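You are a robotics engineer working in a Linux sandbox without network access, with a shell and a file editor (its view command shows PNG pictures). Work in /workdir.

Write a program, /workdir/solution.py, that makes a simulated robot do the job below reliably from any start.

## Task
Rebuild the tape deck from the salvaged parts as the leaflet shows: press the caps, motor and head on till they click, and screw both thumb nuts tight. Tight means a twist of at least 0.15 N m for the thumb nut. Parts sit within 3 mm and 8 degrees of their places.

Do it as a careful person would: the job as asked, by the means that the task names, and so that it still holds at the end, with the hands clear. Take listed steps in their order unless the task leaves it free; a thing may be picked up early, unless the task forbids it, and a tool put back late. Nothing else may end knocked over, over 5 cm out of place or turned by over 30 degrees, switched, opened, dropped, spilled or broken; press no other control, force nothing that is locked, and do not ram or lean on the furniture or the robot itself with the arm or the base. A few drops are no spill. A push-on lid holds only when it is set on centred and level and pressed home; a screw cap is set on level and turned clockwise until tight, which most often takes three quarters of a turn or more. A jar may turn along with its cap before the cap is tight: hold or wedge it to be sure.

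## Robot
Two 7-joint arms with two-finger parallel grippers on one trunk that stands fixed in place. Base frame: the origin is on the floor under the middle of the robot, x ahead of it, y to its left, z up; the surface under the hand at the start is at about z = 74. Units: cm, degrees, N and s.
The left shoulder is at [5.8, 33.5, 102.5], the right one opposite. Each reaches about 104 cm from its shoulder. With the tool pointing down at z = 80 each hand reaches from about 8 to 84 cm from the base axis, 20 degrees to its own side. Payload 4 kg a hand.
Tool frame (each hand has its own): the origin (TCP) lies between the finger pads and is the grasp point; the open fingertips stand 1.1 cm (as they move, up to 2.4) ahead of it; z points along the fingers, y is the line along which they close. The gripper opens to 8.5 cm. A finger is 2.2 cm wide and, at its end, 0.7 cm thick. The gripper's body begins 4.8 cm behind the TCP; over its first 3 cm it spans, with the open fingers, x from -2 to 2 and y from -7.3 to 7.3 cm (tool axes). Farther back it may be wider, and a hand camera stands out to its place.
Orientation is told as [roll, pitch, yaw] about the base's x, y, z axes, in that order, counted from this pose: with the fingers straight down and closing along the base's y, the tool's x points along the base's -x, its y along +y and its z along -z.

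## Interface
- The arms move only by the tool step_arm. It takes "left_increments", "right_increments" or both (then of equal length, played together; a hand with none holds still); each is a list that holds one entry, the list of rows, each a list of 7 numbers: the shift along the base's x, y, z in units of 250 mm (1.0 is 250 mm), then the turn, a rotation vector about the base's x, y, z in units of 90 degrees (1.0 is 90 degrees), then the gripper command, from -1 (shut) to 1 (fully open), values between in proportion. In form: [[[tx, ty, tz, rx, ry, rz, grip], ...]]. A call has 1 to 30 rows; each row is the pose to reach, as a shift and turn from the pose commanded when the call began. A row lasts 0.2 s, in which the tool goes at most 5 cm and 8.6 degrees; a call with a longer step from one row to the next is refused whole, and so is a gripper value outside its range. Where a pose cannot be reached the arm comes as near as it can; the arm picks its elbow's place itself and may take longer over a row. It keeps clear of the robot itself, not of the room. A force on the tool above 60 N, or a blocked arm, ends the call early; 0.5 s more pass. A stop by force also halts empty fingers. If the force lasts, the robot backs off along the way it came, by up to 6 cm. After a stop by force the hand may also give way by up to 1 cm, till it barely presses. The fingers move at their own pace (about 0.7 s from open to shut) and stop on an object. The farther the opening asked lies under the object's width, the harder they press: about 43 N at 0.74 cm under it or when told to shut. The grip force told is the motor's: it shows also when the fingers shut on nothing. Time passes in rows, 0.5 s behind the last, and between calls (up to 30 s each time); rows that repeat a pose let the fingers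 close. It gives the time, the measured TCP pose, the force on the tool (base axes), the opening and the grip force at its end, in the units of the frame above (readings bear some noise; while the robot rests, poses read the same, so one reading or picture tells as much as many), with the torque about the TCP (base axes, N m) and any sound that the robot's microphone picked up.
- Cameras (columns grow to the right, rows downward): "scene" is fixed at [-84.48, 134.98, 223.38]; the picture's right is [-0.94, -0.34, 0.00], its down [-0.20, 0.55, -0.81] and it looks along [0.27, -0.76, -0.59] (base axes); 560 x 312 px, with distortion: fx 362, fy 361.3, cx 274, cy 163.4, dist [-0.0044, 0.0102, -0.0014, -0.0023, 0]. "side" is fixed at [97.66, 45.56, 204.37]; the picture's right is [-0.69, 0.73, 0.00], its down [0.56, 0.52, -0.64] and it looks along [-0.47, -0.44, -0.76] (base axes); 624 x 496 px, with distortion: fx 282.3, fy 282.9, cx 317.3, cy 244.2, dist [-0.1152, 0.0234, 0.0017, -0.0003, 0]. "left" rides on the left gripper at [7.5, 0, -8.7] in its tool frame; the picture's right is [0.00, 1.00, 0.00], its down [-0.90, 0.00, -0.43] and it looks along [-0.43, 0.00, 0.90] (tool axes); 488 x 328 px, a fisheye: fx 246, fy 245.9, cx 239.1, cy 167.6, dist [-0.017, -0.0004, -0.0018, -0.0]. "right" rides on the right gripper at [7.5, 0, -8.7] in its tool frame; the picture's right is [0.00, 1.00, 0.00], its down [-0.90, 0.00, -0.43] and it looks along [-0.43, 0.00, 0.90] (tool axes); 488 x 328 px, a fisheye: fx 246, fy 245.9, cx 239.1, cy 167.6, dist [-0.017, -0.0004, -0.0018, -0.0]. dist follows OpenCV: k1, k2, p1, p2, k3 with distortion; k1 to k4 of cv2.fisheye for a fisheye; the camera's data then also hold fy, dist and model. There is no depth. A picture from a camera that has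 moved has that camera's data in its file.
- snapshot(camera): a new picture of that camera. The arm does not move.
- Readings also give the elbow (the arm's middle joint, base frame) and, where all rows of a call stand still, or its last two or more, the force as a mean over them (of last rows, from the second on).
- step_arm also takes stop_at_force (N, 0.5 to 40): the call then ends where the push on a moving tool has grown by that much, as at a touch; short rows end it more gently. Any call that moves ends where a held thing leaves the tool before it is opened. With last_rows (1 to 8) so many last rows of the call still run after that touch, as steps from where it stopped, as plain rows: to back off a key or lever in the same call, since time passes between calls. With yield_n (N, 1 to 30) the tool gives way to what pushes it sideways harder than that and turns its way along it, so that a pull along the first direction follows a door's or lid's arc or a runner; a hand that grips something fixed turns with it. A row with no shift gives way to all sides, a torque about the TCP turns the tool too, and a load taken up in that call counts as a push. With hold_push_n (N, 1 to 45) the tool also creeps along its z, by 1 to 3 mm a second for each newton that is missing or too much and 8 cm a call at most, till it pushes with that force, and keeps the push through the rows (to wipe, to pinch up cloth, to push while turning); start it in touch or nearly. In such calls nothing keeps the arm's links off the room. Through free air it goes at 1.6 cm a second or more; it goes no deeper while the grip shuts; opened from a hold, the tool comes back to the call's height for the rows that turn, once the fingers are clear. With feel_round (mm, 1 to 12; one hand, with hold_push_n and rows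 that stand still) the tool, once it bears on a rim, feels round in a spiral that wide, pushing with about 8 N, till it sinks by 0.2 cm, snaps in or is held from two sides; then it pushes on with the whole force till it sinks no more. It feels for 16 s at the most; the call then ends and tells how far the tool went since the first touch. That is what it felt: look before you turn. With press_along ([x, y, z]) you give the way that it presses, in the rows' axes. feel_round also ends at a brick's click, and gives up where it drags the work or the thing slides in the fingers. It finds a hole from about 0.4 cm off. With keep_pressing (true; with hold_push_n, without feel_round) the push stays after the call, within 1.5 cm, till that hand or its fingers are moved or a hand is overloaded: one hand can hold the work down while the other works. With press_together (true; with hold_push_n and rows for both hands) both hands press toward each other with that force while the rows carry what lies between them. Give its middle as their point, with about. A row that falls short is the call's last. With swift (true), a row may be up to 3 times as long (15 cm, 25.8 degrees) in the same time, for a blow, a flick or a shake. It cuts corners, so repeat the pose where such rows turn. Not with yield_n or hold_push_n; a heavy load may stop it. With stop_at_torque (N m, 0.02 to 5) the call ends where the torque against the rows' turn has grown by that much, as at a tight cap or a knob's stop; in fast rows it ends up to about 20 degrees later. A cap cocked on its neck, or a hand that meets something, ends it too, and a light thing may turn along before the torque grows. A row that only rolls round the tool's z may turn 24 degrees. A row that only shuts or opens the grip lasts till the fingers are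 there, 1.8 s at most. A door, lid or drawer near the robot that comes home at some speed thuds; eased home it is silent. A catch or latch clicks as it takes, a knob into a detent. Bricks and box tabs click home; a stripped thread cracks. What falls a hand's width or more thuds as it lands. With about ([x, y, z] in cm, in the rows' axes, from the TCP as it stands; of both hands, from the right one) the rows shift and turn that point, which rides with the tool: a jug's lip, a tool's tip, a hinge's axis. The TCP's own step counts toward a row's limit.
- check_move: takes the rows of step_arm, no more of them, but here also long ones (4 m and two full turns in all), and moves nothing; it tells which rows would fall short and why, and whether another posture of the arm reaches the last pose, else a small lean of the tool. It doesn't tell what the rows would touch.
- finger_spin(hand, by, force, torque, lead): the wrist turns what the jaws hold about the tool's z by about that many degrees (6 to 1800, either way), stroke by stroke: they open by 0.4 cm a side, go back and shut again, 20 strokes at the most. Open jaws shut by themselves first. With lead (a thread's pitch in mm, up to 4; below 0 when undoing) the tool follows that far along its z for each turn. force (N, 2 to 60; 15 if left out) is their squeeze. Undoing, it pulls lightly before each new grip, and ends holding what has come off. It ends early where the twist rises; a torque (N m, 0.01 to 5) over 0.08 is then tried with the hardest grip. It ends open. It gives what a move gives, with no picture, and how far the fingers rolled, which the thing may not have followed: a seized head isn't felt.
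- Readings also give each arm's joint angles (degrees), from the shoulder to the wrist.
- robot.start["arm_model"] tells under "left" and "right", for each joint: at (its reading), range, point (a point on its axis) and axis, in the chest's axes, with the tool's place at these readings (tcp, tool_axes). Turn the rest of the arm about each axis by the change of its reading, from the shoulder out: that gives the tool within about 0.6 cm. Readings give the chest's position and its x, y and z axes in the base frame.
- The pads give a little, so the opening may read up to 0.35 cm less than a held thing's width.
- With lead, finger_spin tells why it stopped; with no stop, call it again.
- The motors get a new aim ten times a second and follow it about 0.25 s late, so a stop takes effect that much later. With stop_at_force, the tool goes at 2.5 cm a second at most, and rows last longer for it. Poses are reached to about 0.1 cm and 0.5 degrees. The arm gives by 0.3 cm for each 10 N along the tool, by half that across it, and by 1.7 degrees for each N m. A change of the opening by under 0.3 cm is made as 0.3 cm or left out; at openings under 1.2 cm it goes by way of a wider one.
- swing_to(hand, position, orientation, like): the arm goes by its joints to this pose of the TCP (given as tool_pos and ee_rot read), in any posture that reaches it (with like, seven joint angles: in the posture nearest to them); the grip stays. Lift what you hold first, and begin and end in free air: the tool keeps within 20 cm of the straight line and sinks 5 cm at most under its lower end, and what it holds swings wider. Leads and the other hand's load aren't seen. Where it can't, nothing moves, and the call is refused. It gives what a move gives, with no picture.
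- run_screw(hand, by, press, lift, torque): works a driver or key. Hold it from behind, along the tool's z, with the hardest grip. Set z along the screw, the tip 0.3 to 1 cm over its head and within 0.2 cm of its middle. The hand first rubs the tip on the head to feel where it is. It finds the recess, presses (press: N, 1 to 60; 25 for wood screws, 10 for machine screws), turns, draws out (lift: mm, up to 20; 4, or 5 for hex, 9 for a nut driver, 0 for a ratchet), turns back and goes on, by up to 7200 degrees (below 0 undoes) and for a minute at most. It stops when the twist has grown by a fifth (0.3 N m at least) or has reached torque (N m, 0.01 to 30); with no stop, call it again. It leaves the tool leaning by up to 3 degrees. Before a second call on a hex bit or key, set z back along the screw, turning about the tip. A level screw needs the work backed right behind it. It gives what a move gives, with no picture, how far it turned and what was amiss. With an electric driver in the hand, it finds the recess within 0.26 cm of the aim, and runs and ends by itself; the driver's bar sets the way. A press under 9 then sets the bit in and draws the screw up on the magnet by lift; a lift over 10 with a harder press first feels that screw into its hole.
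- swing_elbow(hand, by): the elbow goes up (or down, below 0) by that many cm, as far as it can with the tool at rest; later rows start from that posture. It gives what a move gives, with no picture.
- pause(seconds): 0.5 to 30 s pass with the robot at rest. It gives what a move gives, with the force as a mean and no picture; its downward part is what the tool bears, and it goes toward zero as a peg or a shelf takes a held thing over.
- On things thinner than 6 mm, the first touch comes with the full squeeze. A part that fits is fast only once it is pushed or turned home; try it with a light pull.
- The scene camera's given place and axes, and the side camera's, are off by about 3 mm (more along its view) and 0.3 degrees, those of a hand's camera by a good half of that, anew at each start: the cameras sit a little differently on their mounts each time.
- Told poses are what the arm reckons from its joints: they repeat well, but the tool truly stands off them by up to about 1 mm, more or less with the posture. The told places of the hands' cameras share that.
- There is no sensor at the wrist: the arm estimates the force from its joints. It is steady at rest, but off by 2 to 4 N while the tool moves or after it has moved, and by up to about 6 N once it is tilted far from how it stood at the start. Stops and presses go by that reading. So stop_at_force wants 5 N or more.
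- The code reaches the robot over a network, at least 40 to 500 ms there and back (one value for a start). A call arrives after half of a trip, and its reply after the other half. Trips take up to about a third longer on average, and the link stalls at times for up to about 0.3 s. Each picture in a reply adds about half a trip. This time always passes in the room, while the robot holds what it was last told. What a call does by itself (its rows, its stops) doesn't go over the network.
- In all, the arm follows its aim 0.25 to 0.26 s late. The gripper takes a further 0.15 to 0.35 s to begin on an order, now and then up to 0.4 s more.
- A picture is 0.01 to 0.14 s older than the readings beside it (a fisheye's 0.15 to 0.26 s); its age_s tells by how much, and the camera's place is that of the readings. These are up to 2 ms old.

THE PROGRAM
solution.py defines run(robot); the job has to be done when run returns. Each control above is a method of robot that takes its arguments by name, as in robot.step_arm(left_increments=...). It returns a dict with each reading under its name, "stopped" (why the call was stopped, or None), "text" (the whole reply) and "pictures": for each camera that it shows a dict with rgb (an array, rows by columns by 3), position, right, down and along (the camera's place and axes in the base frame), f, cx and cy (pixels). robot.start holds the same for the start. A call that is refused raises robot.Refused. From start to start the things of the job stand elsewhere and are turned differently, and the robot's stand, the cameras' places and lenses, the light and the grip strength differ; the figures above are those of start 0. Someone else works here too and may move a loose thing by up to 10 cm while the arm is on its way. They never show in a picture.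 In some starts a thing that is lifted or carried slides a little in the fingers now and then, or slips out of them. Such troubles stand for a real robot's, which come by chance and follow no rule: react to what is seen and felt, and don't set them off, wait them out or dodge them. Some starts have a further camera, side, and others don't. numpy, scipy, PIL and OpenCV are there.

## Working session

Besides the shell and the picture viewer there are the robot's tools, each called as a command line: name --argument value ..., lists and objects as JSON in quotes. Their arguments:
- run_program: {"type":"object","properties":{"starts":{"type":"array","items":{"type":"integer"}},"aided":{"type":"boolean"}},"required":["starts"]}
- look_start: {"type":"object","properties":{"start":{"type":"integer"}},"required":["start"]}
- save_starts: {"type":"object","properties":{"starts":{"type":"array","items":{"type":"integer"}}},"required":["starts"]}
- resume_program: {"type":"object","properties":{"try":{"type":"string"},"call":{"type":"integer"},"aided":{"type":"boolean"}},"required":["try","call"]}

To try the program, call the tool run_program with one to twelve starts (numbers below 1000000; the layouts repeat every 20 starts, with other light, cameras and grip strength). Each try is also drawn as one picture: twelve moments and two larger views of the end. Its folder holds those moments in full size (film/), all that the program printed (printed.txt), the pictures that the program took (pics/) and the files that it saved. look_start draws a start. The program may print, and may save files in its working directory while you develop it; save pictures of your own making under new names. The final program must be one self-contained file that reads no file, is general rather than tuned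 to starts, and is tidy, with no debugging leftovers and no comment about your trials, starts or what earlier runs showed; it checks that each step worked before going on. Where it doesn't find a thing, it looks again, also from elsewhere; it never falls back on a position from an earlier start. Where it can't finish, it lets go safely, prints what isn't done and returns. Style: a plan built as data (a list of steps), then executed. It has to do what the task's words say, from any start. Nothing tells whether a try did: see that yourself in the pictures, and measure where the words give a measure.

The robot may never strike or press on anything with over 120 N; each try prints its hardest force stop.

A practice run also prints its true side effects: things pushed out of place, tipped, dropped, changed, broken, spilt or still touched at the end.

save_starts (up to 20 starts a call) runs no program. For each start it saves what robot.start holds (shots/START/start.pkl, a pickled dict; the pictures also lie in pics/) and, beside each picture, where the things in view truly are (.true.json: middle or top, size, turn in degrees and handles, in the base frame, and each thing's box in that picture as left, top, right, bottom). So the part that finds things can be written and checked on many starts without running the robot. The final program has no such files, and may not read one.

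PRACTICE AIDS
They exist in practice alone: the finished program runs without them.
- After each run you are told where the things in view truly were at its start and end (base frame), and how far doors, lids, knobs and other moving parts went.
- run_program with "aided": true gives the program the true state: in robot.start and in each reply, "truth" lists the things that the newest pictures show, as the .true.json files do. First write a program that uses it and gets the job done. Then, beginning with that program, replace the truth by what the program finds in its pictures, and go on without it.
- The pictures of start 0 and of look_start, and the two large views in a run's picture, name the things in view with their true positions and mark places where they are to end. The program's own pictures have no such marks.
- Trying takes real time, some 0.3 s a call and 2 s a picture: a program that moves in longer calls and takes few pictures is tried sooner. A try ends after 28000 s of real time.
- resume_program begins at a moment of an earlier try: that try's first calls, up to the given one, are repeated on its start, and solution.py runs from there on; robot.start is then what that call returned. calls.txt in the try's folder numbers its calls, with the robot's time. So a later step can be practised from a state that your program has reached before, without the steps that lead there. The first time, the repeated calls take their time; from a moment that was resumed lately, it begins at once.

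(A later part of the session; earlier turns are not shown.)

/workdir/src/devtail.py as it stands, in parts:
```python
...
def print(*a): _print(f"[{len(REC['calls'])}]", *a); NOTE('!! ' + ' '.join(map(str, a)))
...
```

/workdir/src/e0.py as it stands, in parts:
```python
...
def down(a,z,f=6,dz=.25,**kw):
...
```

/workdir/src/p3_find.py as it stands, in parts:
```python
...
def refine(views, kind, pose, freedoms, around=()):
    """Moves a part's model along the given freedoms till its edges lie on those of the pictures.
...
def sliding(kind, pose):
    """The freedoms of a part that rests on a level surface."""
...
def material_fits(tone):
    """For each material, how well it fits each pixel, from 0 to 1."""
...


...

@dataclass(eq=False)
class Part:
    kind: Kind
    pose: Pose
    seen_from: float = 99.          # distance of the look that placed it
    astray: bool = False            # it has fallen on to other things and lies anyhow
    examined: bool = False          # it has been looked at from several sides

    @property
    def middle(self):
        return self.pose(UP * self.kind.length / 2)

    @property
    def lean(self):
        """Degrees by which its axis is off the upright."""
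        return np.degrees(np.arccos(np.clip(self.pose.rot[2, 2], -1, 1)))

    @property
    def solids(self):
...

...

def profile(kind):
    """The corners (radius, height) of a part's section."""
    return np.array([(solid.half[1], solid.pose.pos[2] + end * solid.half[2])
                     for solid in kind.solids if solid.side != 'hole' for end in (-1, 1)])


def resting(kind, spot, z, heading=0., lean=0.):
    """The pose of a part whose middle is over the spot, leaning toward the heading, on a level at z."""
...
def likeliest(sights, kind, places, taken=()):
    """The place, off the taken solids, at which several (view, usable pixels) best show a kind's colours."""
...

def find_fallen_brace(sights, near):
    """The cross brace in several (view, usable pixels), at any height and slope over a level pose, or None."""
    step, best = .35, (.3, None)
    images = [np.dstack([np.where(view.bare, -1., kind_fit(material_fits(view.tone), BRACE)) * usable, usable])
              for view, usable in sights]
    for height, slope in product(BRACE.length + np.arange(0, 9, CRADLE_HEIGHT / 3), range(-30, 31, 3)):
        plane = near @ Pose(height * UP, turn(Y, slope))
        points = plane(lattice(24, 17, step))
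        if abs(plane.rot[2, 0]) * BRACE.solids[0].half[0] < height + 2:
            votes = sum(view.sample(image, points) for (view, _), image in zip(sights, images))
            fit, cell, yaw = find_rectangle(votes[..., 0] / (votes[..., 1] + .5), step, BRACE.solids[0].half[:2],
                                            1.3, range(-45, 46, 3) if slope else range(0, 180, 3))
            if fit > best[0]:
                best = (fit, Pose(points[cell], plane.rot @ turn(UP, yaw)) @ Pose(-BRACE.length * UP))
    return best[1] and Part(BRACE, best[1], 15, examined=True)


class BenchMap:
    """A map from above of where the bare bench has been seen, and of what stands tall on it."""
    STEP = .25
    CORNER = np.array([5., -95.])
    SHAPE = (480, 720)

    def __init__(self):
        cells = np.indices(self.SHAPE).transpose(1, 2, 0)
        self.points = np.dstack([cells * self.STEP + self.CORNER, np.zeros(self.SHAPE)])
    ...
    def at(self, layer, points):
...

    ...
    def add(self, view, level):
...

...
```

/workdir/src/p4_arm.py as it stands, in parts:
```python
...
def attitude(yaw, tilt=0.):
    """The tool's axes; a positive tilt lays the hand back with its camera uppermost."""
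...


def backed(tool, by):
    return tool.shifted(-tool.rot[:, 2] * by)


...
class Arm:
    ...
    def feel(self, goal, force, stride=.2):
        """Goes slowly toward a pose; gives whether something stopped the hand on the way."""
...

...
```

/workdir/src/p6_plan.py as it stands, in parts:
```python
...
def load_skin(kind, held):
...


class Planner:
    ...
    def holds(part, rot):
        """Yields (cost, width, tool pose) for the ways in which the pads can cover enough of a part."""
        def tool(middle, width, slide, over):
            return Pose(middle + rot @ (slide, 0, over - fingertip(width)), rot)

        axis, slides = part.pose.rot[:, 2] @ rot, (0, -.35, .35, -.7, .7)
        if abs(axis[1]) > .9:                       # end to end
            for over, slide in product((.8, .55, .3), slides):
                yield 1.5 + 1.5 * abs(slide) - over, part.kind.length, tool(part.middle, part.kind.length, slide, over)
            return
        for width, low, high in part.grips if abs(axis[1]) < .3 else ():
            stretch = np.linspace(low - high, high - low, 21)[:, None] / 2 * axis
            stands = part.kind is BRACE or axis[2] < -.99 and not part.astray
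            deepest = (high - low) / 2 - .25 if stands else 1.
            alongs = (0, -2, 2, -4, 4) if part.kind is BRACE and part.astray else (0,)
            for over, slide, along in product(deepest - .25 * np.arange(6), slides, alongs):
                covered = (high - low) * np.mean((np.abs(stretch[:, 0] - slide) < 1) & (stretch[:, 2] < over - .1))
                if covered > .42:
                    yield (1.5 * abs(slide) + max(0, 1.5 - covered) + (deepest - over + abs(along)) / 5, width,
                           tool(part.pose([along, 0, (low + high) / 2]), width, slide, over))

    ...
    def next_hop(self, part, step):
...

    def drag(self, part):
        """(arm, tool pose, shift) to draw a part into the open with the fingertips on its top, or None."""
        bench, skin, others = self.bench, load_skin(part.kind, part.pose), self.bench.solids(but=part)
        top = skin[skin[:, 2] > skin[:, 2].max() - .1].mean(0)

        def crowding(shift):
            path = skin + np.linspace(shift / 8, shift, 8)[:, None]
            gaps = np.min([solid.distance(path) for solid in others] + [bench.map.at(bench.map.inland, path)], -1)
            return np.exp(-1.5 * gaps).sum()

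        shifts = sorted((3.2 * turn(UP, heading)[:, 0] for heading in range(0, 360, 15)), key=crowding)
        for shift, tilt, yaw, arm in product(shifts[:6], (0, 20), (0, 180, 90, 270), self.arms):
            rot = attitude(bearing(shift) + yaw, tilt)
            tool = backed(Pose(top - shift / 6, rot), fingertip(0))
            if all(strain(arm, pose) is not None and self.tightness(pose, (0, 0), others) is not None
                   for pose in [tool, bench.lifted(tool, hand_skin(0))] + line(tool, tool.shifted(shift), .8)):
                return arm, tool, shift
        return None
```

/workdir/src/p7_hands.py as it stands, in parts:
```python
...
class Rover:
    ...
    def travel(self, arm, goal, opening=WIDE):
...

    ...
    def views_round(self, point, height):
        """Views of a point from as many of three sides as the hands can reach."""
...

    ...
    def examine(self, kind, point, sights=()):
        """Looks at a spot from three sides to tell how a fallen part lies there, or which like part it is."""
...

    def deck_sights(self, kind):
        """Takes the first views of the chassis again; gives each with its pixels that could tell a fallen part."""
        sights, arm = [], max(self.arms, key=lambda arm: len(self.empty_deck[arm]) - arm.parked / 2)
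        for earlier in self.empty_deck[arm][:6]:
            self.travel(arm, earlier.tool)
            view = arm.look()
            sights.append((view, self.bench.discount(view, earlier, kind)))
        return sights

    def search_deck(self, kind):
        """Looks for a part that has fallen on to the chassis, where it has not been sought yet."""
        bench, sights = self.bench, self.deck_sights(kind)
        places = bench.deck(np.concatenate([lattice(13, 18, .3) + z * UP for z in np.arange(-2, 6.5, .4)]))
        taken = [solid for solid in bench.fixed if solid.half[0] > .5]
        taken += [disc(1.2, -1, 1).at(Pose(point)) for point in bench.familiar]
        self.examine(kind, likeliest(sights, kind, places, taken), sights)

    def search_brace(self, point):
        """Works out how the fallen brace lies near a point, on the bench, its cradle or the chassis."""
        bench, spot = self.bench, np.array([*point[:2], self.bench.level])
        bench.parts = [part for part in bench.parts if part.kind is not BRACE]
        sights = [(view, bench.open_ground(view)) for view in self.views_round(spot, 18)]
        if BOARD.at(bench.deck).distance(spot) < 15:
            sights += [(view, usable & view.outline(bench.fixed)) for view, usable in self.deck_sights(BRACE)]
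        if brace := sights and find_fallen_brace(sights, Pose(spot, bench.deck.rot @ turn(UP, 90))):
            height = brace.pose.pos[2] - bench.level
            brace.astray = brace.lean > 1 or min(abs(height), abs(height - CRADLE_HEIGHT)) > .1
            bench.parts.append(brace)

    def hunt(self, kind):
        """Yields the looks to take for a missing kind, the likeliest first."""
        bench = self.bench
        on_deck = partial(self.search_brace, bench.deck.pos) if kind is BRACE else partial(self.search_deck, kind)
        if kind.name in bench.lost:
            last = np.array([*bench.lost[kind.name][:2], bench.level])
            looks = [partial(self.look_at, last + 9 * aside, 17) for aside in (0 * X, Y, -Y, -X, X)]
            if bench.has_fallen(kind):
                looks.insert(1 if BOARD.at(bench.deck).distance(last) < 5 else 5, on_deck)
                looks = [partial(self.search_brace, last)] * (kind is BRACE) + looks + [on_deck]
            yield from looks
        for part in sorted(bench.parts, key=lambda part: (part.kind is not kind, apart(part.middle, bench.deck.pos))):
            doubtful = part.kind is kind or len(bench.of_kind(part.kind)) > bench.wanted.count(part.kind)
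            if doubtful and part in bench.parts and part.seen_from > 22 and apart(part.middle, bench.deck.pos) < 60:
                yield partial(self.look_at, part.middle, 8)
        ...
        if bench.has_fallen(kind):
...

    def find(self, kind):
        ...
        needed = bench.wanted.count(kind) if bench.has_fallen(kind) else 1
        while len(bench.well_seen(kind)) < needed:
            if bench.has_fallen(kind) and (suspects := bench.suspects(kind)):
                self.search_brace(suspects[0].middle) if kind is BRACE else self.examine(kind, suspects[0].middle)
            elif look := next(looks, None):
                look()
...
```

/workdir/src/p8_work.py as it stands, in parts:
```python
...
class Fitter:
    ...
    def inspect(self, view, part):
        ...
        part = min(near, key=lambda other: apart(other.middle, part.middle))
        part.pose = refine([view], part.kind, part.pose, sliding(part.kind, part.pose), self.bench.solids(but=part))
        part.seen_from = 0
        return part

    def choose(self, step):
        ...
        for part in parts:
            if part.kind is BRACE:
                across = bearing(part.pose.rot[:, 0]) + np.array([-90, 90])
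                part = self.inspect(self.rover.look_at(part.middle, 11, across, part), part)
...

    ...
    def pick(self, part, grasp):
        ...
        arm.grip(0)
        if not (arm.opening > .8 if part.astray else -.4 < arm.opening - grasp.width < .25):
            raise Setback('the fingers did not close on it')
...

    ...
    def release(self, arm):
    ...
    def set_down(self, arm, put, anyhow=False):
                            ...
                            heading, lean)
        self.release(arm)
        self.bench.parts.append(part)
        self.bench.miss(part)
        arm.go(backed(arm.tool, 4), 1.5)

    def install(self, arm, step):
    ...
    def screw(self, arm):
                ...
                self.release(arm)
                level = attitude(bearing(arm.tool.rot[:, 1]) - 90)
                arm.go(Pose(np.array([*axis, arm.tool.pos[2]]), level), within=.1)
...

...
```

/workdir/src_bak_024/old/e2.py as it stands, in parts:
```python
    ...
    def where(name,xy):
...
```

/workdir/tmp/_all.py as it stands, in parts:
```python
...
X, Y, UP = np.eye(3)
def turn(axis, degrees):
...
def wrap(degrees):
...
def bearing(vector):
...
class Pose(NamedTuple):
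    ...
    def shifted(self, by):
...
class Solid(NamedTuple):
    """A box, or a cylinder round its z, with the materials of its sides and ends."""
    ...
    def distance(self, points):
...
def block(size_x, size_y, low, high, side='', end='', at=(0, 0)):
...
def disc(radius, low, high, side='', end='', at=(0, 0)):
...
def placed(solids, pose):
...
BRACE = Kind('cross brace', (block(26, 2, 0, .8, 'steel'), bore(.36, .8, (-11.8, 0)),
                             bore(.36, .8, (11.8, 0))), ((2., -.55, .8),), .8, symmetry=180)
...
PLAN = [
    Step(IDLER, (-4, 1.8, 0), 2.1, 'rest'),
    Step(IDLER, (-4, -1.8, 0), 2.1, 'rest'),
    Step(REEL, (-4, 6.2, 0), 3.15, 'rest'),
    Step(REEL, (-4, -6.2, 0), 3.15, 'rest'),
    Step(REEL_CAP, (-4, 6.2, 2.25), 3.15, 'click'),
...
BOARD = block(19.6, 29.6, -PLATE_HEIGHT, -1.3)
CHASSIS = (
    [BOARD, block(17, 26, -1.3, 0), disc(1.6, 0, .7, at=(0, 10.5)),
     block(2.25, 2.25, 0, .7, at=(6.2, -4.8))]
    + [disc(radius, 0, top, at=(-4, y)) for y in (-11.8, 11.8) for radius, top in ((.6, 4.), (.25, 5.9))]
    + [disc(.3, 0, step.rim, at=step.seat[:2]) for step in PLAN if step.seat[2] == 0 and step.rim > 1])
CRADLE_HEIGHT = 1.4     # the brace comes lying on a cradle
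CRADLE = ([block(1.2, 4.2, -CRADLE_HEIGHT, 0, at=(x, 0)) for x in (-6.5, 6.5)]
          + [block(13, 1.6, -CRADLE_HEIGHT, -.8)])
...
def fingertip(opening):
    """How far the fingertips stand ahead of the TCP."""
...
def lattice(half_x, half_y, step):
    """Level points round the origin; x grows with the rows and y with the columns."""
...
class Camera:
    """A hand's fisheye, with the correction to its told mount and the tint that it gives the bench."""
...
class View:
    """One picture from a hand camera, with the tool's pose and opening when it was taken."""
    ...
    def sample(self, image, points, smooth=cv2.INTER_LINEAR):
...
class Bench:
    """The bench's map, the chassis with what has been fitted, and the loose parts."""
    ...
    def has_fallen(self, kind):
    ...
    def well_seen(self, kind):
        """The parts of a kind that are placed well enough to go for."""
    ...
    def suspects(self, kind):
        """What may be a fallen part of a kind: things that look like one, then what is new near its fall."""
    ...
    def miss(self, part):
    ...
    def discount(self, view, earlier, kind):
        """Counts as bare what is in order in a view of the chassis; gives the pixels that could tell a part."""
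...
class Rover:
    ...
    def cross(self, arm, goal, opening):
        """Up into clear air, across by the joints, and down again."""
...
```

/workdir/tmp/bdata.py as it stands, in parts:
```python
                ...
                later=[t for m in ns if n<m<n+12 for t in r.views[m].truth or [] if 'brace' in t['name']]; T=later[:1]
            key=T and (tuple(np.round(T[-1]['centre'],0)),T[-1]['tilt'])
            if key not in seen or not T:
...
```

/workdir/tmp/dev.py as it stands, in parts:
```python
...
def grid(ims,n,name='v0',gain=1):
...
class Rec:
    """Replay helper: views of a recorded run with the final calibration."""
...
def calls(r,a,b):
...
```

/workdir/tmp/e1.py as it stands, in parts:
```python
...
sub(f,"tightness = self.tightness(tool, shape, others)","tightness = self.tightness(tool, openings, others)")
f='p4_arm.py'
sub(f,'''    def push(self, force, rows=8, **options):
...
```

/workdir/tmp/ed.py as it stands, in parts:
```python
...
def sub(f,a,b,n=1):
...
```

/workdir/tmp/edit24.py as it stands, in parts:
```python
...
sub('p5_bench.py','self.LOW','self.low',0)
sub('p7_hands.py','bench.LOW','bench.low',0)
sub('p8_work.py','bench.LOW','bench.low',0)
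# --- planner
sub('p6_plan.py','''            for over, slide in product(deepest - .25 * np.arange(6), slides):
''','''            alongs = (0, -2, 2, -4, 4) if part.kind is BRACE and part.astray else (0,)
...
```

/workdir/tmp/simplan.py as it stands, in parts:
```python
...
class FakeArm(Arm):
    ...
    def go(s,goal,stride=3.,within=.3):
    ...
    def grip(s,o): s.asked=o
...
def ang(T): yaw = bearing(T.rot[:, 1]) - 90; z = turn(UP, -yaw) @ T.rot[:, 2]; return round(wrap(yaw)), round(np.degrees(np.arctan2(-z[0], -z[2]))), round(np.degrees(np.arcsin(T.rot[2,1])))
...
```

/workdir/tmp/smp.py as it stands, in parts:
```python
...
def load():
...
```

```bash
cd /workdir/tmp && sed -i 's/key=T and (tuple/key=bool(T) and (tuple/' bdata.py && python3 bdata.py | sed 's/array(//; s/),//' | cut -c1-90 | tail -n +25 | awk '$5==6 || /90,/' ; cat > bsmp.py <<'EOF'
from dev import *
CAMS={}
class S:
    def __init__(s,i):
        s.__dict__.update(pickle.load(open(f'/workdir/tmp/bsmp/{i}.pkl','rb'))); s.i=i; s.deck=Pose(*s.deck)
        def un(p):
            h,pic,off,tool,w=p
            if (s.run,h) not in CAMS: c=CAMS[s.run,h]=Camera(pic); c.mount,c.tint,_=s.cams[h]
            return View(CAMS[s.run,h],pic,off,Pose(*tool),w)
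        for k in ('high','views','refs'): setattr(s,k,[un(p) for p in getattr(s,k)])
        s.solids=[Solid(Pose(*x[0]),*x[1:]) for x in s.solids]
    def bench(s):
        B=Bench(); B.level=s.level; B.deck=s.deck; B.fixed=s.solids; B.map.room=s.room.astype(np.float32); B.map.inland=s.inland.astype(np.float32); return B
if __name__=='__main__':
    ims=[]
    for i in map(int,sys.argv[1:]):
        s=S(i); ims+=[cv2.resize(v.rgb,None,fx=.8,fy=.8) for v in s.high+s.views[1:2]]
    grid(ims,4,gain=1.3)
EOF
python3 bsmp.py 6 9 12 0
```

```text
24 79 964 3 6 []
25 79 1015 3 6 []
26 79 1070 3 6 []
27 79 1121 3 6 []
28 79 1159 3 6 []
29 79 1205 3 6 []
30 79 1257 3 6 []
31 79 1313 3 6 []
32 79 1369 3 6 []
33 79 1421 3 6 []
34 79 1466 3 6 []
35 79 1504 3 6 []
36 79 1551 3 6 []
37 79 1596 3 6 []
38 79 1634 3 6 []
39 79 1672 3 6 []
40 79 1726 3 6 []
41 79 1779 3 6 []
42 79 1831 3 6 []
43 79 1884 3 6 []
44 79 1937 3 6 []
45 79 1989 3 6 []
46 80 688 3 6 ([ 3.4 , 14.75,  3.4 ] -91.0, 14, [74.0, 80.9])
48 80 768 3 6 ([ -5.9 , -29.65,   0.4 ] 152.0, 180, [74.0, 74.8])
49 80 823 3 6 []
50 80 872 3 6 []
54 81 862 3 6 []
67 81 1258 3 6 []
72 81 1425 3 6 []
73 82 1036 3 6 ([ 7.99, 22.46,  1.9 ] -84.0, 7, [74.0, 77.8])
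76 82 1162 3 6 ([  1.49, -26.24,   1.  ] -86.0, 3, [74.0, 76.1])
79 82 1270 3 6 ([-1.21, -6.54,  3.4 ] -96.0, 150, [76.6, 78.3])
80 82 1364 3 6 ([-1.31, -7.54,  3.5 ] -93.0, 149, [76.6, 78.3])
81 83 1016 3 6 ([-1.05,  2.61,  4.8 ] -83.0, 116, [76.6, 81.0])
```

View /workdir/tmp/v0.png

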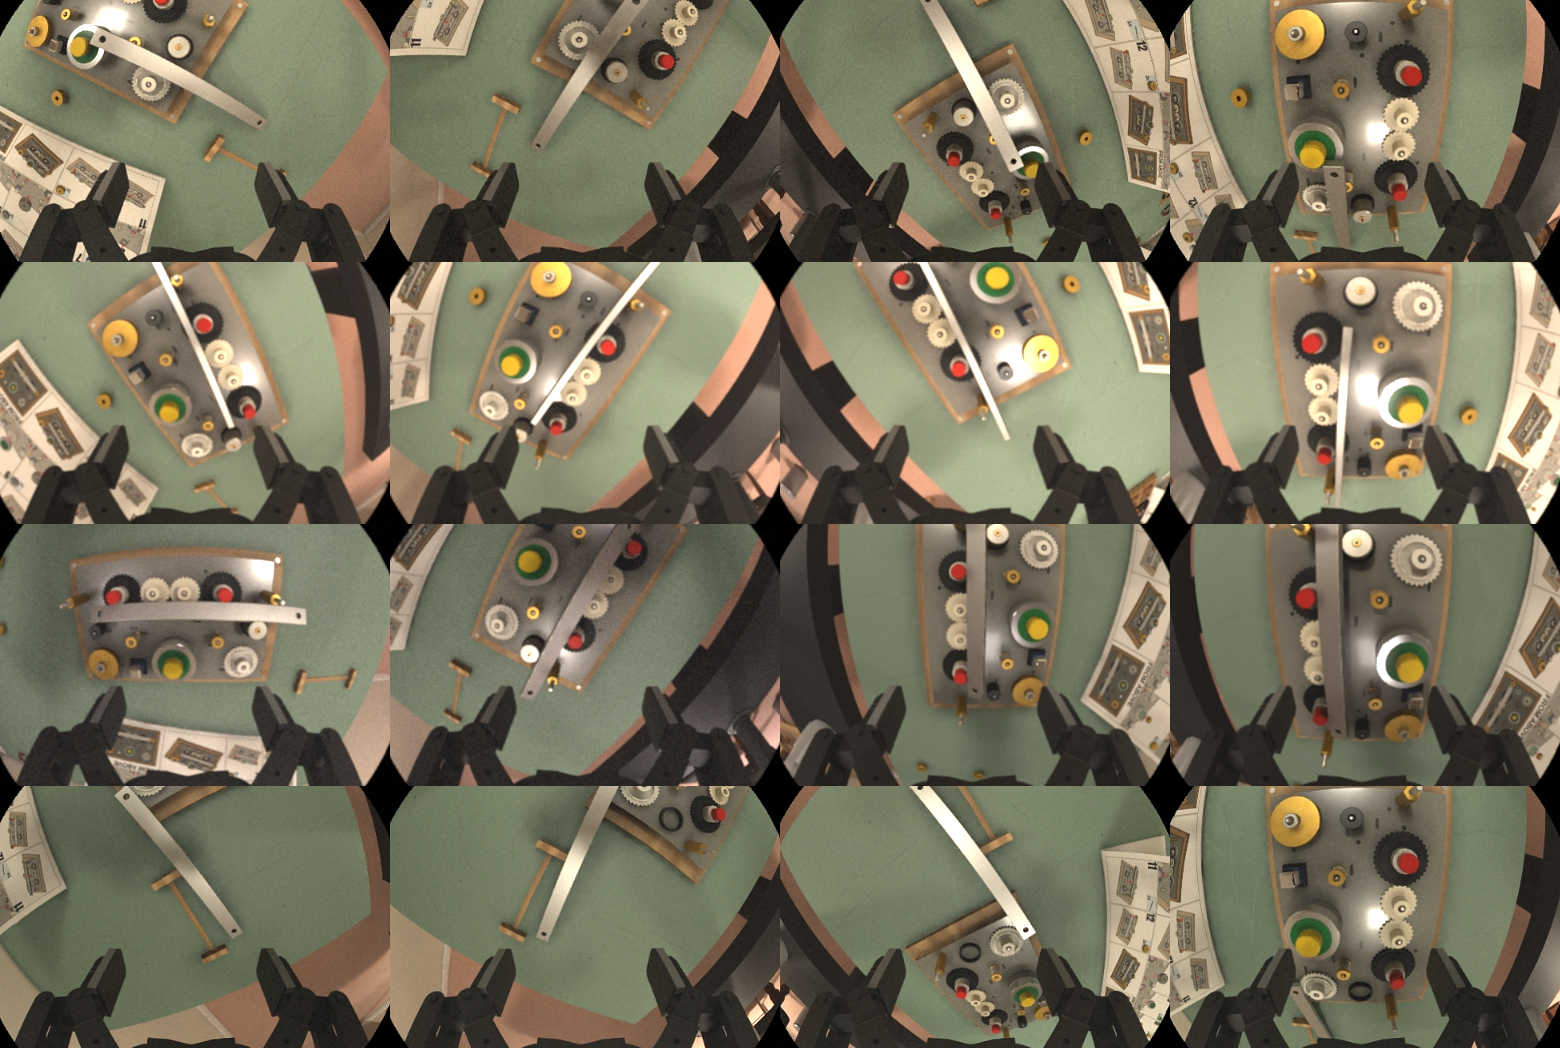

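```bash
cd /workdir/tmp && python3 - <<'EOF'
s=open('/workdir/src/p3_find.py').read()
a=s.index('def find_fallen_brace'); b=s.index('class BenchMap:')
new='''class BraceLocator:
    """Works out from several views how the fallen brace lies: smooth steel between two straight edges."""
    STATIONS = np.linspace(-12.6, 12.6, 22)
    LEAPS = np.array([3, .6, 1, 50, 4, 3])         # along, across and up; roll, slope and heading

    def __init__(self, views, level, ground):
        self.views, self.level, self.ground = views, level, ground
        self.images = [np.dstack([view.colour, view.clear * (1 + material_fits(view.tone)['steel'])])
                       for view in views]

    def scores(self, guesses, reach):
        """For rows of (middle, roll, slope, heading), how well the views agree, a little in- and outside."""
        rots = Rotation.from_euler('xyz', guesses[:, 3:], degrees=True).as_matrix()
        spines, total = guesses[:, None, :3] + self.STATIONS[:, None] * rots[:, None, :, 0], 0
        for view, image in zip(self.views, self.images):
            across = np.cross(rots[..., 0], guesses[:, :3] - view.eye)
            across /= np.linalg.norm(across, axis=1)[:, None]
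            half = np.abs(np.einsum('ni,nij->nj', across, rots)) @ BRACE.solids[0].half
            offsets = np.outer(half, (-1, -1, 1, 1)) + reach * np.array([-1, 1, 1, -1])
            points = spines[:, :, None] + offsets[:, None, :, None] * across[:, None, None]
            seen = view.sample(image, points.reshape(len(guesses), -1, 3)).reshape(*points.shape[:3], 4)
            outside, inside = seen[:, :, ::2, :], seen[:, :, 1::2, :]
            edges = np.tanh(np.linalg.norm((outside - inside)[..., :3], axis=-1) / .25)
            rough = np.tanh(np.linalg.norm(np.gradient(inside[..., :3], axis=1), axis=-1) / .25)
            steel = np.clip(2 * inside[..., 3].min(-1) - 2, 0, 1)
            total += ((steel * edges.mean(-1) - rough.mean(-1) / 2 - .1) * (seen[..., 3].min(-1) > .99)).mean(-1)
        thickness = np.abs(rots[:, 2, 1:]) @ BRACE.solids[0].half[1:]
        gaps = np.min([spines[..., 2] - self.level] + [solid.distance(spines) for solid in self.ground], axis=(0, 2))
        return total / len(self.views) - np.maximum(thickness - gaps - .1, 0) / 4

    def best(self, spot):
        """The brace near a spot, or None: scatters guesses and improves the best by leaps of all sizes."""
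        chance, guesses = np.random.default_rng(0), np.zeros((0, 6))

        def fittest(more, reach, count):
            pool = np.r_[guesses, more]
            return pool[np.argsort(self.scores(pool, reach))[-count:]]

        for _ in range(40):
            ends = self.level + .4 + np.maximum(chance.uniform(-3, 8, (2, 10000)), 0)
            guesses = fittest(np.c_[chance.normal(spot[:2], 4, (10000, 2)), ends.mean(0), np.zeros(10000),
                                    (ends[0] - ends[1]) * 2.2, chance.uniform(0, 180, 10000)], .4, 400)
        for reach, count in zip(np.geomspace(.4, .12, 50), np.geomspace(400, 20, 50).astype(int)):
            parents = chance.choice(guesses, 4000)
            leaps = chance.normal(0, self.LEAPS, parents.shape) * 30 ** -chance.random(parents.shape)
            leaps[:, :3] = Rotation.from_euler('xyz', parents[:, 3:] * (0, 1, 1), degrees=True).apply(leaps[:, :3])
            guesses = fittest(parents + leaps, reach, count)
        return guesses[-1], self.scores(guesses[-1:], .15)[0]


'''
open('/workdir/src/p3_find.py','w').write(s[:a]+new+s[b:])
EOF
sed -i 's/outside, inside = seen\[:, :, ::2, :\], seen\[:, :, 1::2, :\]/outside, inside = seen[:, :, ::2], seen[:, :, 1::2]/' ../src/p3_find.py
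cat > bloc.py <<'EOF'
from bsmp import *
import multiprocessing as mp
def one(job):
    i,mode=job; s=S(i); t=time.time(); views=s.high+(s.views[::2] if mode else [])
    g,sc=BraceLocator(views,s.level,placed(CHASSIS[:2],s.deck)).best(s.point); T=s.truth
    R=Rotation.from_euler('xyz',g[3:],degrees=True).as_matrix(); tilt=np.degrees(np.arccos(abs(R[2,2])))
    print(i,mode,f'{sc:.2f}',g[:3]-[*s.deck.pos[:2],74],f'roll {wrap(2*g[3])/2:.0f} slope {g[4]:.1f}',T and f"err {g[:3]-T['centre']} yaw {wrap(2*(g[5]-T['yaw']))/2:.1f} tilt {tilt:.0f}/{min(T['tilt'],180-T['tilt'])}",f'{time.time()-t:.0f}s',flush=True)
    pickle.dump(g,open(f'bsmp/res{i}.pkl','wb'))
if __name__=='__main__':
    with mp.Pool(2) as P: P.map(one,[(int(i),int(sys.argv[1])) for i in sys.argv[2:]],1)
EOF
OMP_NUM_THREADS=1 python3 bloc.py 0 0 1 4 6 9 10 12 13 20 24 46 49 73 76 79 81
```

```text
1 0 0.64 [ 12.01 -48.53   0.49] roll 10 slope -0.0 err [-0.11 -0.09  0.09] yaw -0.2 tilt 10/0 19s
0 0 0.65 [ 7.24 22.44  1.99] roll -8 slope 7.1 err [-0.08  0.48  0.09] yaw 0.6 tilt 11/7 20s
4 0 0.57 [  4.45 -25.12   2.36] roll 18 slope -7.7 err [-0.08 -0.28  0.06] yaw -0.2 tilt 20/9 20s
6 0 0.58 [ 2.99 13.62  3.68] roll -5 slope 12.4 err [ 0.04 -0.46  0.18] yaw 0.0 tilt 13/14 21s
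9 0 0.62 [-2.25 -5.34  5.29] roll -86 slope 0.8 err [0.01 0.17 0.89] yaw -0.5 tilt 86/90 21s
10 0 0.39 [-1.21 -8.17  3.65] roll -69 slope -0.0 err [-0.16  0.04  0.05] yaw -0.2 tilt 69/47 22s
12 0 0.54 [-2.18  4.06  5.54] roll -48 slope 0.4 err [-0.11  0.23  0.04] yaw -0.0 tilt 48/20 22s
13 0 0.69 [ 19.91 -37.34   1.83] roll 88 slope 0.1 err [-0.02  0.24  0.83] yaw 0.3 tilt 88/90 22s
20 0 0.53 [  2.36 -11.05   4.28] roll -48 slope -14.6 err [-0.17  0.12  0.38] yaw -0.1 tilt 50/18 23s
24 0 0.45 [0.67 7.35 4.49] roll 64 slope 7.4 None 23s
46 0 0.59 [ 3.44 14.79  3.37] roll -5 slope 12.9 err [ 0.04  0.04 -0.03] yaw 0.4 tilt 14/14 24s
49 0 0.72 [-11.62  -3.4    0.86] roll -29 slope -0.2 None 24s
73 0 0.65 [ 7.97 22.57  2.05] roll -11 slope 7.0 err [-0.03  0.11  0.15] yaw -0.2 tilt 13/7 24s
76 0 0.64 [  1.47 -26.34   1.28] roll 18 slope -3.2 err [-0.03 -0.1   0.28] yaw 0.1 tilt 18/3 23s
79 0 0.48 [-1.03 -6.22  3.58] roll 55 slope -0.1 err [0.18 0.32 0.18] yaw 0.1 tilt 55/30 24s
81 0 0.45 [-1.08  2.57  4.82] roll -68 slope 6.6 err [-0.03 -0.04  0.02] yaw -0.4 tilt 68/64 23s
```

```bash
cd /workdir/tmp && python3 - <<'EOF'
s=open('/workdir/src/p3_find.py').read()
a=s.index('        spines, total = guesses[:, None'); b=s.index('            outside, inside =')
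s=s[:a]+'''        spines, total = guesses[:, None, :3] + self.STATIONS[:, None] * rots[:, None, :, 0], 0
        section = rots[..., 1:] * BRACE.solids[0].half[1:] * np.sign(rots[:, 2:, 1:] + 1e-9)
        flat = np.abs(rots[:, 2:, 2:]) > .6
        side, top = np.where(flat, section, section[..., ::-1]).transpose(2, 0, 1)[:, :, None]
        step = reach * side / np.linalg.norm(side, axis=-1, keepdims=True)
        points = spines[:, :, None] + np.stack([top - side - step, top - side + step,
                                                top + side + step, top + side - step], 2)
        for view, image in zip(self.views, self.images):
            seen = view.sample(image, points.reshape(len(guesses), -1, 3)).reshape(*points.shape[:3], 4)
'''+s[b:]
s=s.replace('''        thickness = np.abs(rots[:, 2, 1:]) @ BRACE.solids[0].half[1:]
''','''        thickness = section[:, 2].sum(-1)
''')
open('/workdir/src/p3_find.py','w').write(s)
EOF
OMP_NUM_THREADS=1 python3 bloc.py 0 0 1 4 6 9 10 12 13 20 24 46 49 73 76 79 81
```

```text
1 0 0.62 [ 11.97 -48.6    0.35] roll 0 slope -0.1 err [-0.15 -0.16 -0.05] yaw -0.3 tilt 0/0 21s
0 0 0.61 [ 7.28 22.23  1.84] roll 1 slope 6.9 err [-0.04  0.27 -0.06] yaw 0.7 tilt 7/7 22s
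6 0 0.58 [ 3.04 13.96  3.48] roll 0 slope 14.4 err [ 0.1  -0.13 -0.02] yaw 0.0 tilt 14/14 22s
4 0 0.53 [  4.58 -24.49   2.04] roll 2 slope -6.9 err [ 0.06  0.34 -0.26] yaw -0.2 tilt 7/9 22s
10 0 0.32 [-0.88 -8.25  3.63] roll -65 slope -1.1 err [ 0.17 -0.03  0.03] yaw -0.4 tilt 65/47 22s
9 0 0.58 [-2.34 -5.3   4.35] roll -84 slope 1.1 err [-0.09  0.22 -0.05] yaw -0.2 tilt 84/90 23s
12 0 0.55 [-2.06  4.22  5.31] roll -22 slope 0.9 err [ 0.01  0.39 -0.19] yaw 0.0 tilt 22/20 22s
13 0 0.67 [ 19.87 -37.55   1.07] roll -88 slope 0.0 err [-0.07  0.03  0.07] yaw 0.3 tilt 88/90 22s
24 0 0.51 [0.52 7.44 4.4 ] roll 75 slope 6.5 None 22s
20 0 0.53 [  2.41 -10.9    3.81] roll -9 slope -15.5 err [-0.12  0.28 -0.09] yaw -0.2 tilt 18/18 22s
46 0 0.57 [ 3.45 14.7   3.2 ] roll -1 slope 12.7 err [ 0.04 -0.05 -0.2 ] yaw 0.4 tilt 13/14 22s
49 0 0.72 [-11.67  -3.42   0.42] roll 3 slope -0.0 None 22s
73 0 0.62 [ 7.99 22.5   1.82] roll 1 slope 6.5 err [ 0.    0.04 -0.08] yaw -0.2 tilt 7/7 22s
76 0 0.56 [  1.46 -26.06   1.07] roll -0 slope -2.7 err [-0.04  0.18  0.07] yaw 0.1 tilt 3/3 24s
79 0 0.45 [-1.2  -6.51  3.31] roll 26 slope -0.1 err [ 0.01  0.02 -0.09] yaw -0.0 tilt 26/30 22s
81 0 0.53 [-0.57  2.62  4.67] roll 82 slope 5.3 err [ 0.49  0.   -0.13] yaw -0.4 tilt 82/64 22s
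```

```bash
cd /workdir/tmp && cat > bneg.py <<'EOF'
from bsmp import *
import multiprocessing as mp
def one(job):
    i,off=job; s=S(i); views=s.refs[::2] if off is None else s.high
    g,sc=BraceLocator(views,s.level,placed(CHASSIS[:2],s.deck)).best(s.deck([-4,-4,0]) if off is None else s.point+off)
    print(i,off,f'{sc:.2f}',g[:3]-[*s.deck.pos[:2],74],g[3:],s.truth and s.truth['centre']-np.array([*s.deck.pos[:2],74]),flush=True)
with mp.Pool(2) as P: P.map(one,[(0,None),(6,None),(12,None),(46,None),(6,np.array([18,-10,0])),(9,np.array([18,0,0])),(12,np.array([18,0,0])),(12,np.array([-9,0,0]))],1)
EOF
OMP_NUM_THREADS=1 python3 bneg.py; python3 - <<'EOF'
import sys; sys.path.insert(0,'/workdir/tmp')
from dev import *
r=Rec('024_start78'); calls(r,711,719); calls(r,786,788)
EOF
```

```text
6 None 0.12 [ 7.01 -1.04  2.98] [-5.04  0.   89.85] [ 2.95 14.09  3.5 ]
0 None 0.10 [6.79 1.85 3.98] [-30.94   0.32  90.11] [ 7.32 21.96  1.9 ]
46 None 0.10 [ 6.94 -0.27  2.99] [ 0.39 -0.   90.07] [ 3.4  14.75  3.4 ]
12 None 0.10 [6.98 0.64 3.01] [ 1.89 -0.12 90.42] [-2.07  3.83  5.5 ]
6 [ 18 -10   0] 0.30 [21.91  3.95  1.6 ] [-47.4   -3.02  98.5 ] [ 2.95 14.09  3.5 ]
9 [18  0  0] 0.29 [22.92 -8.74  0.97] [53.62 -0.02 97.2 ] [-2.25 -5.51  4.4 ]
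12 [18  0  0] 0.32 [20.83 -0.09  0.96] [54.48 -0.04 79.51] [-2.07  3.83  5.5 ]
12 [-9  0  0] 0.55 [-2.09  4.12  5.16] [-13.78   0.35  90.08] [-2.07  3.83  5.5 ]
711 snap right
712 step_ r 2 [ 0.24 -0.04 -0.07 -0.1  -0.    0.13 -0.18] {} -> [44.7   0.58 86.62] [  0.  -14.9 -90. ] F [ 1.  -0.4 -1.3] w 3.56 q [46 45 -1 76 11 71 38]  
713 step_ r 14 [-0.04 -1.57 -5.82 -0.1  -0.    0.13 -0.18] {'stop_at_force': 9} -> [44.64 -1.04 80.75] [ -0.2 -15.3 -90. ] F [ 0.8 -0.7 -0.7] w 3.56 q [45 48 -1 81 12 63 37]  
714 step_ r 2 [ 0.  0.  0.  0.  0.  0. -1.] {} -> [44.77 -0.95 80.87] [  0.  -15.2 -90. ] F [ 3.8 -0.4 -2.3] w 2.11 q [45 48 -1 81 12 63 37]  
715 step_ r 3 [-0.11 -0.04  4.93  0.2   0.    0.13 -1.  ] {} -> [44.48 -1.01 85.78] [ -0.3 -15.3 -89.9] F [ 1.9 -0.6 -3.3] w 0.8 q [45 44 -1 79 12 69 38]  
716 step_ r 4 [ 0.  0.  0.  0.  0.  0. -1.] {} -> [44.51 -1.01 85.77] [ -0.2 -15.3 -89.9] F [ 1.9 -0.5 -3.3] w 0.8 q [45 44 -1 79 12 69 38]  
717 step_ r 2 [ 0.    0.    0.03  0.    0.    0.   -1.  ] {} -> [44.51 -1.01 85.77] [ -0.2 -15.3 -89.9] F [ 1.9 -0.5 -3.2] w 0.8 q [45 44 -1 79 12 69 38]  
718 step_ r 2 [ 0.15  0.02  0.03  0.3  -0.19  0.09 -1.  ] {} -> [44.66 -1.01 85.81] [  0.  -14.8 -89.5] F [ 1.7 -0.6 -2.5] w 0.8 q [45 44 -2 79 12 68 39]  
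719 step_ r 17 [ 22.17 -41.28  -0.01  -0.2   -0.    -0.37  -1.  ] {} -> [ 66.81 -42.36  85.75] [  0.3 -15.  -90. ] F [ 1.3 -0.5 -2.3] w 0.8 q [-1 50  0 66 16 64 84]  
786 step_ r 2 [-0.08  0.25  0.01 -0.1   0.   -0.6  -0.18] {} -> [ 64.05 -43.69  82.62] [ -0.1  -0.2 -91.4] F [-0.2  0.4 -0.9] w 3.49 q [-11  50  -1  71   1  59  99]  
787 step_ r 14 [-0.05  0.   -6.01  0.2  -0.1   0.3  -0.18] {'stop_at_force': 9} -> [ 64.02 -43.64  76.65] [ -0.1  -0.2 -90.9] F [ 0.4  0.3 -1.3] w 3.49 q [-11  54  -1  74   1  52  99]  
788 step_ r 2 [ 0.  0.  0.  0.  0.  0. -1.] {} -> [ 64.01 -43.64  76.63] [ -0.1  -0.2 -90.9] F [ 0.7  0.4 -1.7] w 0.8 q [-11  54  -1  74   1  52  99]  
```

```bash
cd /workdir/tmp && cat > edit25.py <<'EOF'
from ed import sub
sub('p3_find.py','''        return guesses[-1], self.scores(guesses[-1:], .15)[0]
''','''        return self.part(guesses[-1]) if self.scores(guesses[-1:], .15)[0] > .22 else None

    def part(self, guess):
        middle, (roll, slope, heading) = guess[:3], guess[3:]
        for level in (self.level, self.level + CRADLE_HEIGHT):
            if abs(slope) < 1.5 and abs(wrap(2 * roll)) < 40 and abs(middle[2] - BRACE.length / 2 - level) < .3:
                return Part(BRACE, resting(BRACE, middle, level, heading), 15, examined=True)
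        rot = turn(UP, heading) @ turn(Y, slope)
        return StrayBrace(BRACE, Pose(middle - rot[:, 2] * BRACE.length / 2, rot), 15, True, True, roll)
''')
sub('p3_find.py','''def profile(kind):
''','''@dataclass(eq=False)
class StrayBrace(Part):
    """A brace that has fallen on to other things or on to its edge, taken for the unrolled box round it."""
    roll: float = 0.

    @property
    def grips(self):
        _, width, height = 2 * np.abs(turn(X, self.roll)) @ BRACE.solids[0].half
        return ((width, (BRACE.length - height) / 2, (BRACE.length + height) / 2),)

    @property
    def solids(self):
        return [block(2 * BRACE.solids[0].half[0], *self.grips[0], 'steel').at(self.pose)]


def profile(kind):
''')
sub('p6_plan.py','''            alongs = (0, -2, 2, -4, 4) if part.kind is BRACE and part.astray else (0,)
            for over, slide, along in product(deepest - .25 * np.arange(6), slides, alongs):
''','''            shifts = product([0], range(-10, 11, 2)) if isinstance(part, StrayBrace) else product(slides, [0])
            for over, (slide, along) in product(deepest - .25 * np.arange(6), shifts):
''')
sub('p6_plan.py','''        bench, skin, others = self.bench, load_skin(part.kind, part.pose), self.bench.solids(but=part)
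        top =''','''        bench, others = self.bench, self.bench.solids(but=part)
        skin = np.concatenate([solid.skin(.6) for solid in part.solids])
        top =''')
s=open('/workdir/src/p7_hands.py').read()
a=s.index('    def deck_sights'); b=s.index('        for part in sorted(bench.parts, key=lambda part: (part.kind is not kind')
s=s[:a]+'''    def search_deck(self, kind):
        """Looks for a part that has fallen on to the chassis, by what has changed there."""
        bench, sights = self.bench, []
        arm = max(self.arms, key=lambda arm: len(self.empty_deck[arm]) - arm.parked / 2)
        for earlier in self.empty_deck[arm][:6]:
            self.travel(arm, earlier.tool)
            view = arm.look()
            sights.append((view, bench.discount(view, earlier, kind)))
        places = bench.deck(np.concatenate([lattice(13, 18, .3) + z * UP for z in np.arange(-2, 6.5, .4)]))
        taken = [solid for solid in bench.fixed if solid.half[0] > .5]
        taken += [disc(1.2, -1, 1).at(Pose(point)) for point in bench.familiar]
        self.examine(kind, likeliest(sights, kind, places, taken), sights)

    def search_brace(self, point):
        """Looks at a spot from three sides to tell how the fallen brace lies there."""
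        bench, spot = self.bench, np.array([*point[:2], self.bench.level])
        bench.parts = [part for part in bench.parts if part.kind is not BRACE]
        views = self.views_round(spot, 18)
        brace = len(views) > 1 and BraceLocator(views, bench.level, placed(CHASSIS[:2], bench.deck)).best(spot)
        if brace and bench.map.at(bench.map.room, brace.middle) > 0:
            bench.parts.append(brace)

    def hunt(self, kind):
        """Yields the looks to take for a missing kind, the likeliest first."""
        bench, on_deck = self.bench, []
        if bench.has_fallen(kind):
            on_deck = [partial(self.search_brace, bench.deck.pos) if kind is BRACE else partial(self.search_deck, kind)]
        if kind.name in bench.lost:
            last = np.array([*bench.lost[kind.name][:2], bench.level])
            look = self.search_brace if on_deck and kind is BRACE else partial(self.look_at, height=17)
            looks = [partial(look, last + 9 * aside) for aside in (0 * X, Y, -Y, -X, X)]
            near = BOARD.at(bench.deck).distance(last) < 5
            yield from looks[:1] + on_deck * bool(near) + looks[1:] + on_deck
'''+s[b:]
open('/workdir/src/p7_hands.py','w').write(s)
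sub('p7_hands.py','''        if bench.has_fallen(kind):
            yield on_deck
''','''        yield from on_deck
''')
sub('p7_hands.py','''            if bench.has_fallen(kind) and (suspects := bench.suspects(kind)):
                self.search_brace(suspects[0].middle) if kind is BRACE else self.examine(kind, suspects[0].middle)
''','''            if bench.has_fallen(kind) and (suspects := bench.suspects(kind)):
                examine(suspects[0].middle)
''')
sub('p7_hands.py','''        while len(bench.well_seen(kind)) < needed:
''','''        examine = self.search_brace if kind is BRACE else partial(self.examine, kind)
        while len(bench.well_seen(kind)) < needed:
''')
sub('p8_work.py','''        part.pose = refine([view], part.kind, part.pose, sliding(part.kind, part.pose), self.bench.solids(but=part))
''','''        if not isinstance(part, StrayBrace):
            part.pose = refine([view], part.kind, part.pose, sliding(part.kind, part.pose), self.bench.solids(but=part))
''')
sub('p8_work.py','''            if part.kind is BRACE:
                across''','''            if part.kind is BRACE and not part.astray:
                across''')
sub('p8_work.py','arm.opening > .8 if part.astray','arm.opening > .55 if part.astray')
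sub('p8_work.py','''        self.release(arm)
        self.bench.parts.append(part)
        self.bench.miss(part)
        arm.go(backed(arm.tool, 4), 1.5)
''','''        on_edge = part.kind is BRACE and arm.opening < 1.6
        self.release(arm)
        self.bench.parts.append(part)
        self.bench.miss(part)
        if on_edge and part.middle[2] < self.bench.level + 1.6:
            self.tip_over(arm)
        arm.go(backed(arm.tool, 4), 1.5)

    def tip_over(self, arm):
        """Pushes the brace, which stands on its edge between the fingers, over on to its face."""
        arm.grip(4)
        tips = arm.tool(UP * fingertip(4))
        tool = Pose(np.array([*tips[:2], self.bench.level + 1.3 + fingertip(4)]), levelled(arm.tool.rot))
        arm.go(tool)
        arm.feel(tool.shifted(3 * tool.rot[:, 1]), 12, .5)
''')
sub('p8_work.py','attitude(bearing(arm.tool.rot[:, 1]) - 90)','levelled(arm.tool.rot)',0)
sub('p4_arm.py','''def backed(tool, by):
''','''def levelled(rot):
    """The tool's axes with the same closing direction, but pointing straight down."""
    return attitude(bearing(rot[:, 1]) - 90)


def backed(tool, by):
''')
EOF
python3 edit25.py; sed -i 's/    g,sc=BraceLocator.*/    P=BraceLocator(views,s.level,placed(CHASSIS[:2],s.deck)).best(s.point); pickle.dump((P.astray,tuple(P.pose),getattr(P,"roll",0)),open(f"bsmp\/res{i}.pkl","wb")); return/' bloc.py; OMP_NUM_THREADS=1 python3 bloc.py 0 0 4 6 9 10 12 13 20 24 49 79 81
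cat > simbrace.py <<'EOF'
from simplan import *
import bsmp
for i in map(int,sys.argv[1:]):
    s=bsmp.S(i); B=s.bench(); r=Rec(s.run); astray,pose,roll=pickle.load(open(f'bsmp/res{i}.pkl','rb'))
    part=StrayBrace(BRACE,Pose(*pose),15,True,True,roll) if astray else Part(BRACE,Pose(*pose))
    B.parts=[part]; B.fallen.add(BRACE.name); B.cradle=placed(CRADLE,Pose(s.deck([10.5,29,-1.2]),turn(UP,90))); step=PLAN[16]
    arms=[FakeArm(a) for a in r.arms.values()]; P=Planner(arms,B); t=time.time(); h=P.next_hop(part,step)
    if h: new=h.put@h.grasp.held; print(i,astray,f"{h.grasp.arm.name} {ang(h.grasp.tool)} {h.grasp.held.pos} w {h.grasp.width:.1f} {h.grasp.opening:.1f} -> {new.pos} yaw {bearing(new.rot[:,0]):.0f} lean {Part(BRACE,new).lean:.0f} {time.time()-t:.0f}s",flush=True)
    else: d=P.drag(part); print(i,astray,'NONE',d and d[2],f'{time.time()-t:.0f}s',flush=True)
EOF
(python3 simbrace.py 0 4 6 9 10 12 & python3 simbrace.py 13 20 24 49 79 81; wait)
```

```text
13 True right (90, 0, 0) [0.   0.   2.06] w 0.9 2.4 -> [ 61.97 -42.63  74.55] yaw 90 lean 0 0s
0 True right (-83, 15, 0) [1.7  0.   3.37] w 2.0 3.5 -> [ 51.98 -42.46  74.36] yaw 97 lean 0 1s
20 True right (93, 0, 0) [-3.96  0.    1.42] w 2.1 3.6 -> [ 51.97 -42.63  74.38] yaw 93 lean 0 1s
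4 True right (78, 0, 0) [-0.05  0.    2.62] w 2.0 3.5 -> [ 51.98 -42.46  74.11] yaw 78 lean 0 0s
6 True right (88, 0, 0) [2.04 0.   2.14] w 2.0 3.5 -> [ 54.55 -42.49  74.21] yaw 88 lean 0 1s
24 True right (-117, 0, 0) [-7.99  0.    1.35] w 1.3 2.8 -> [ 54.56 -42.39  74.47] yaw 63 lean 0 2s
9 True right (85, 0, 0) [-3.99  0.    2.62] w 1.0 1.9 -> [ 54.55 -42.49  74.09] yaw 85 lean 0 3s
49 False NONE [-3.2  0.   0. ] 4s
10 True right (79, 0, 0) [-8.01 -0.    1.84] w 1.6 3.1 -> [ 54.55 -42.49  74.63] yaw 79 lean 0 4s
79 True right (84, -15, 0) [-7.63  0.    4.3 ] w 2.1 3.6 -> [ 52.01 -55.06  74.59] yaw 84 lean 0 2s
12 True right (90, 0, 0) [-1.99  0.    2.6 ] w 2.2 3.7 -> [ 51.97 -42.63  74.05] yaw 90 lean 0 1s
81 True right (97, 15, 0) [-0.07  0.    3.02] w 1.1 2.0 -> [ 51.95 -32.61  73.98] yaw 97 lean 0 3s
```

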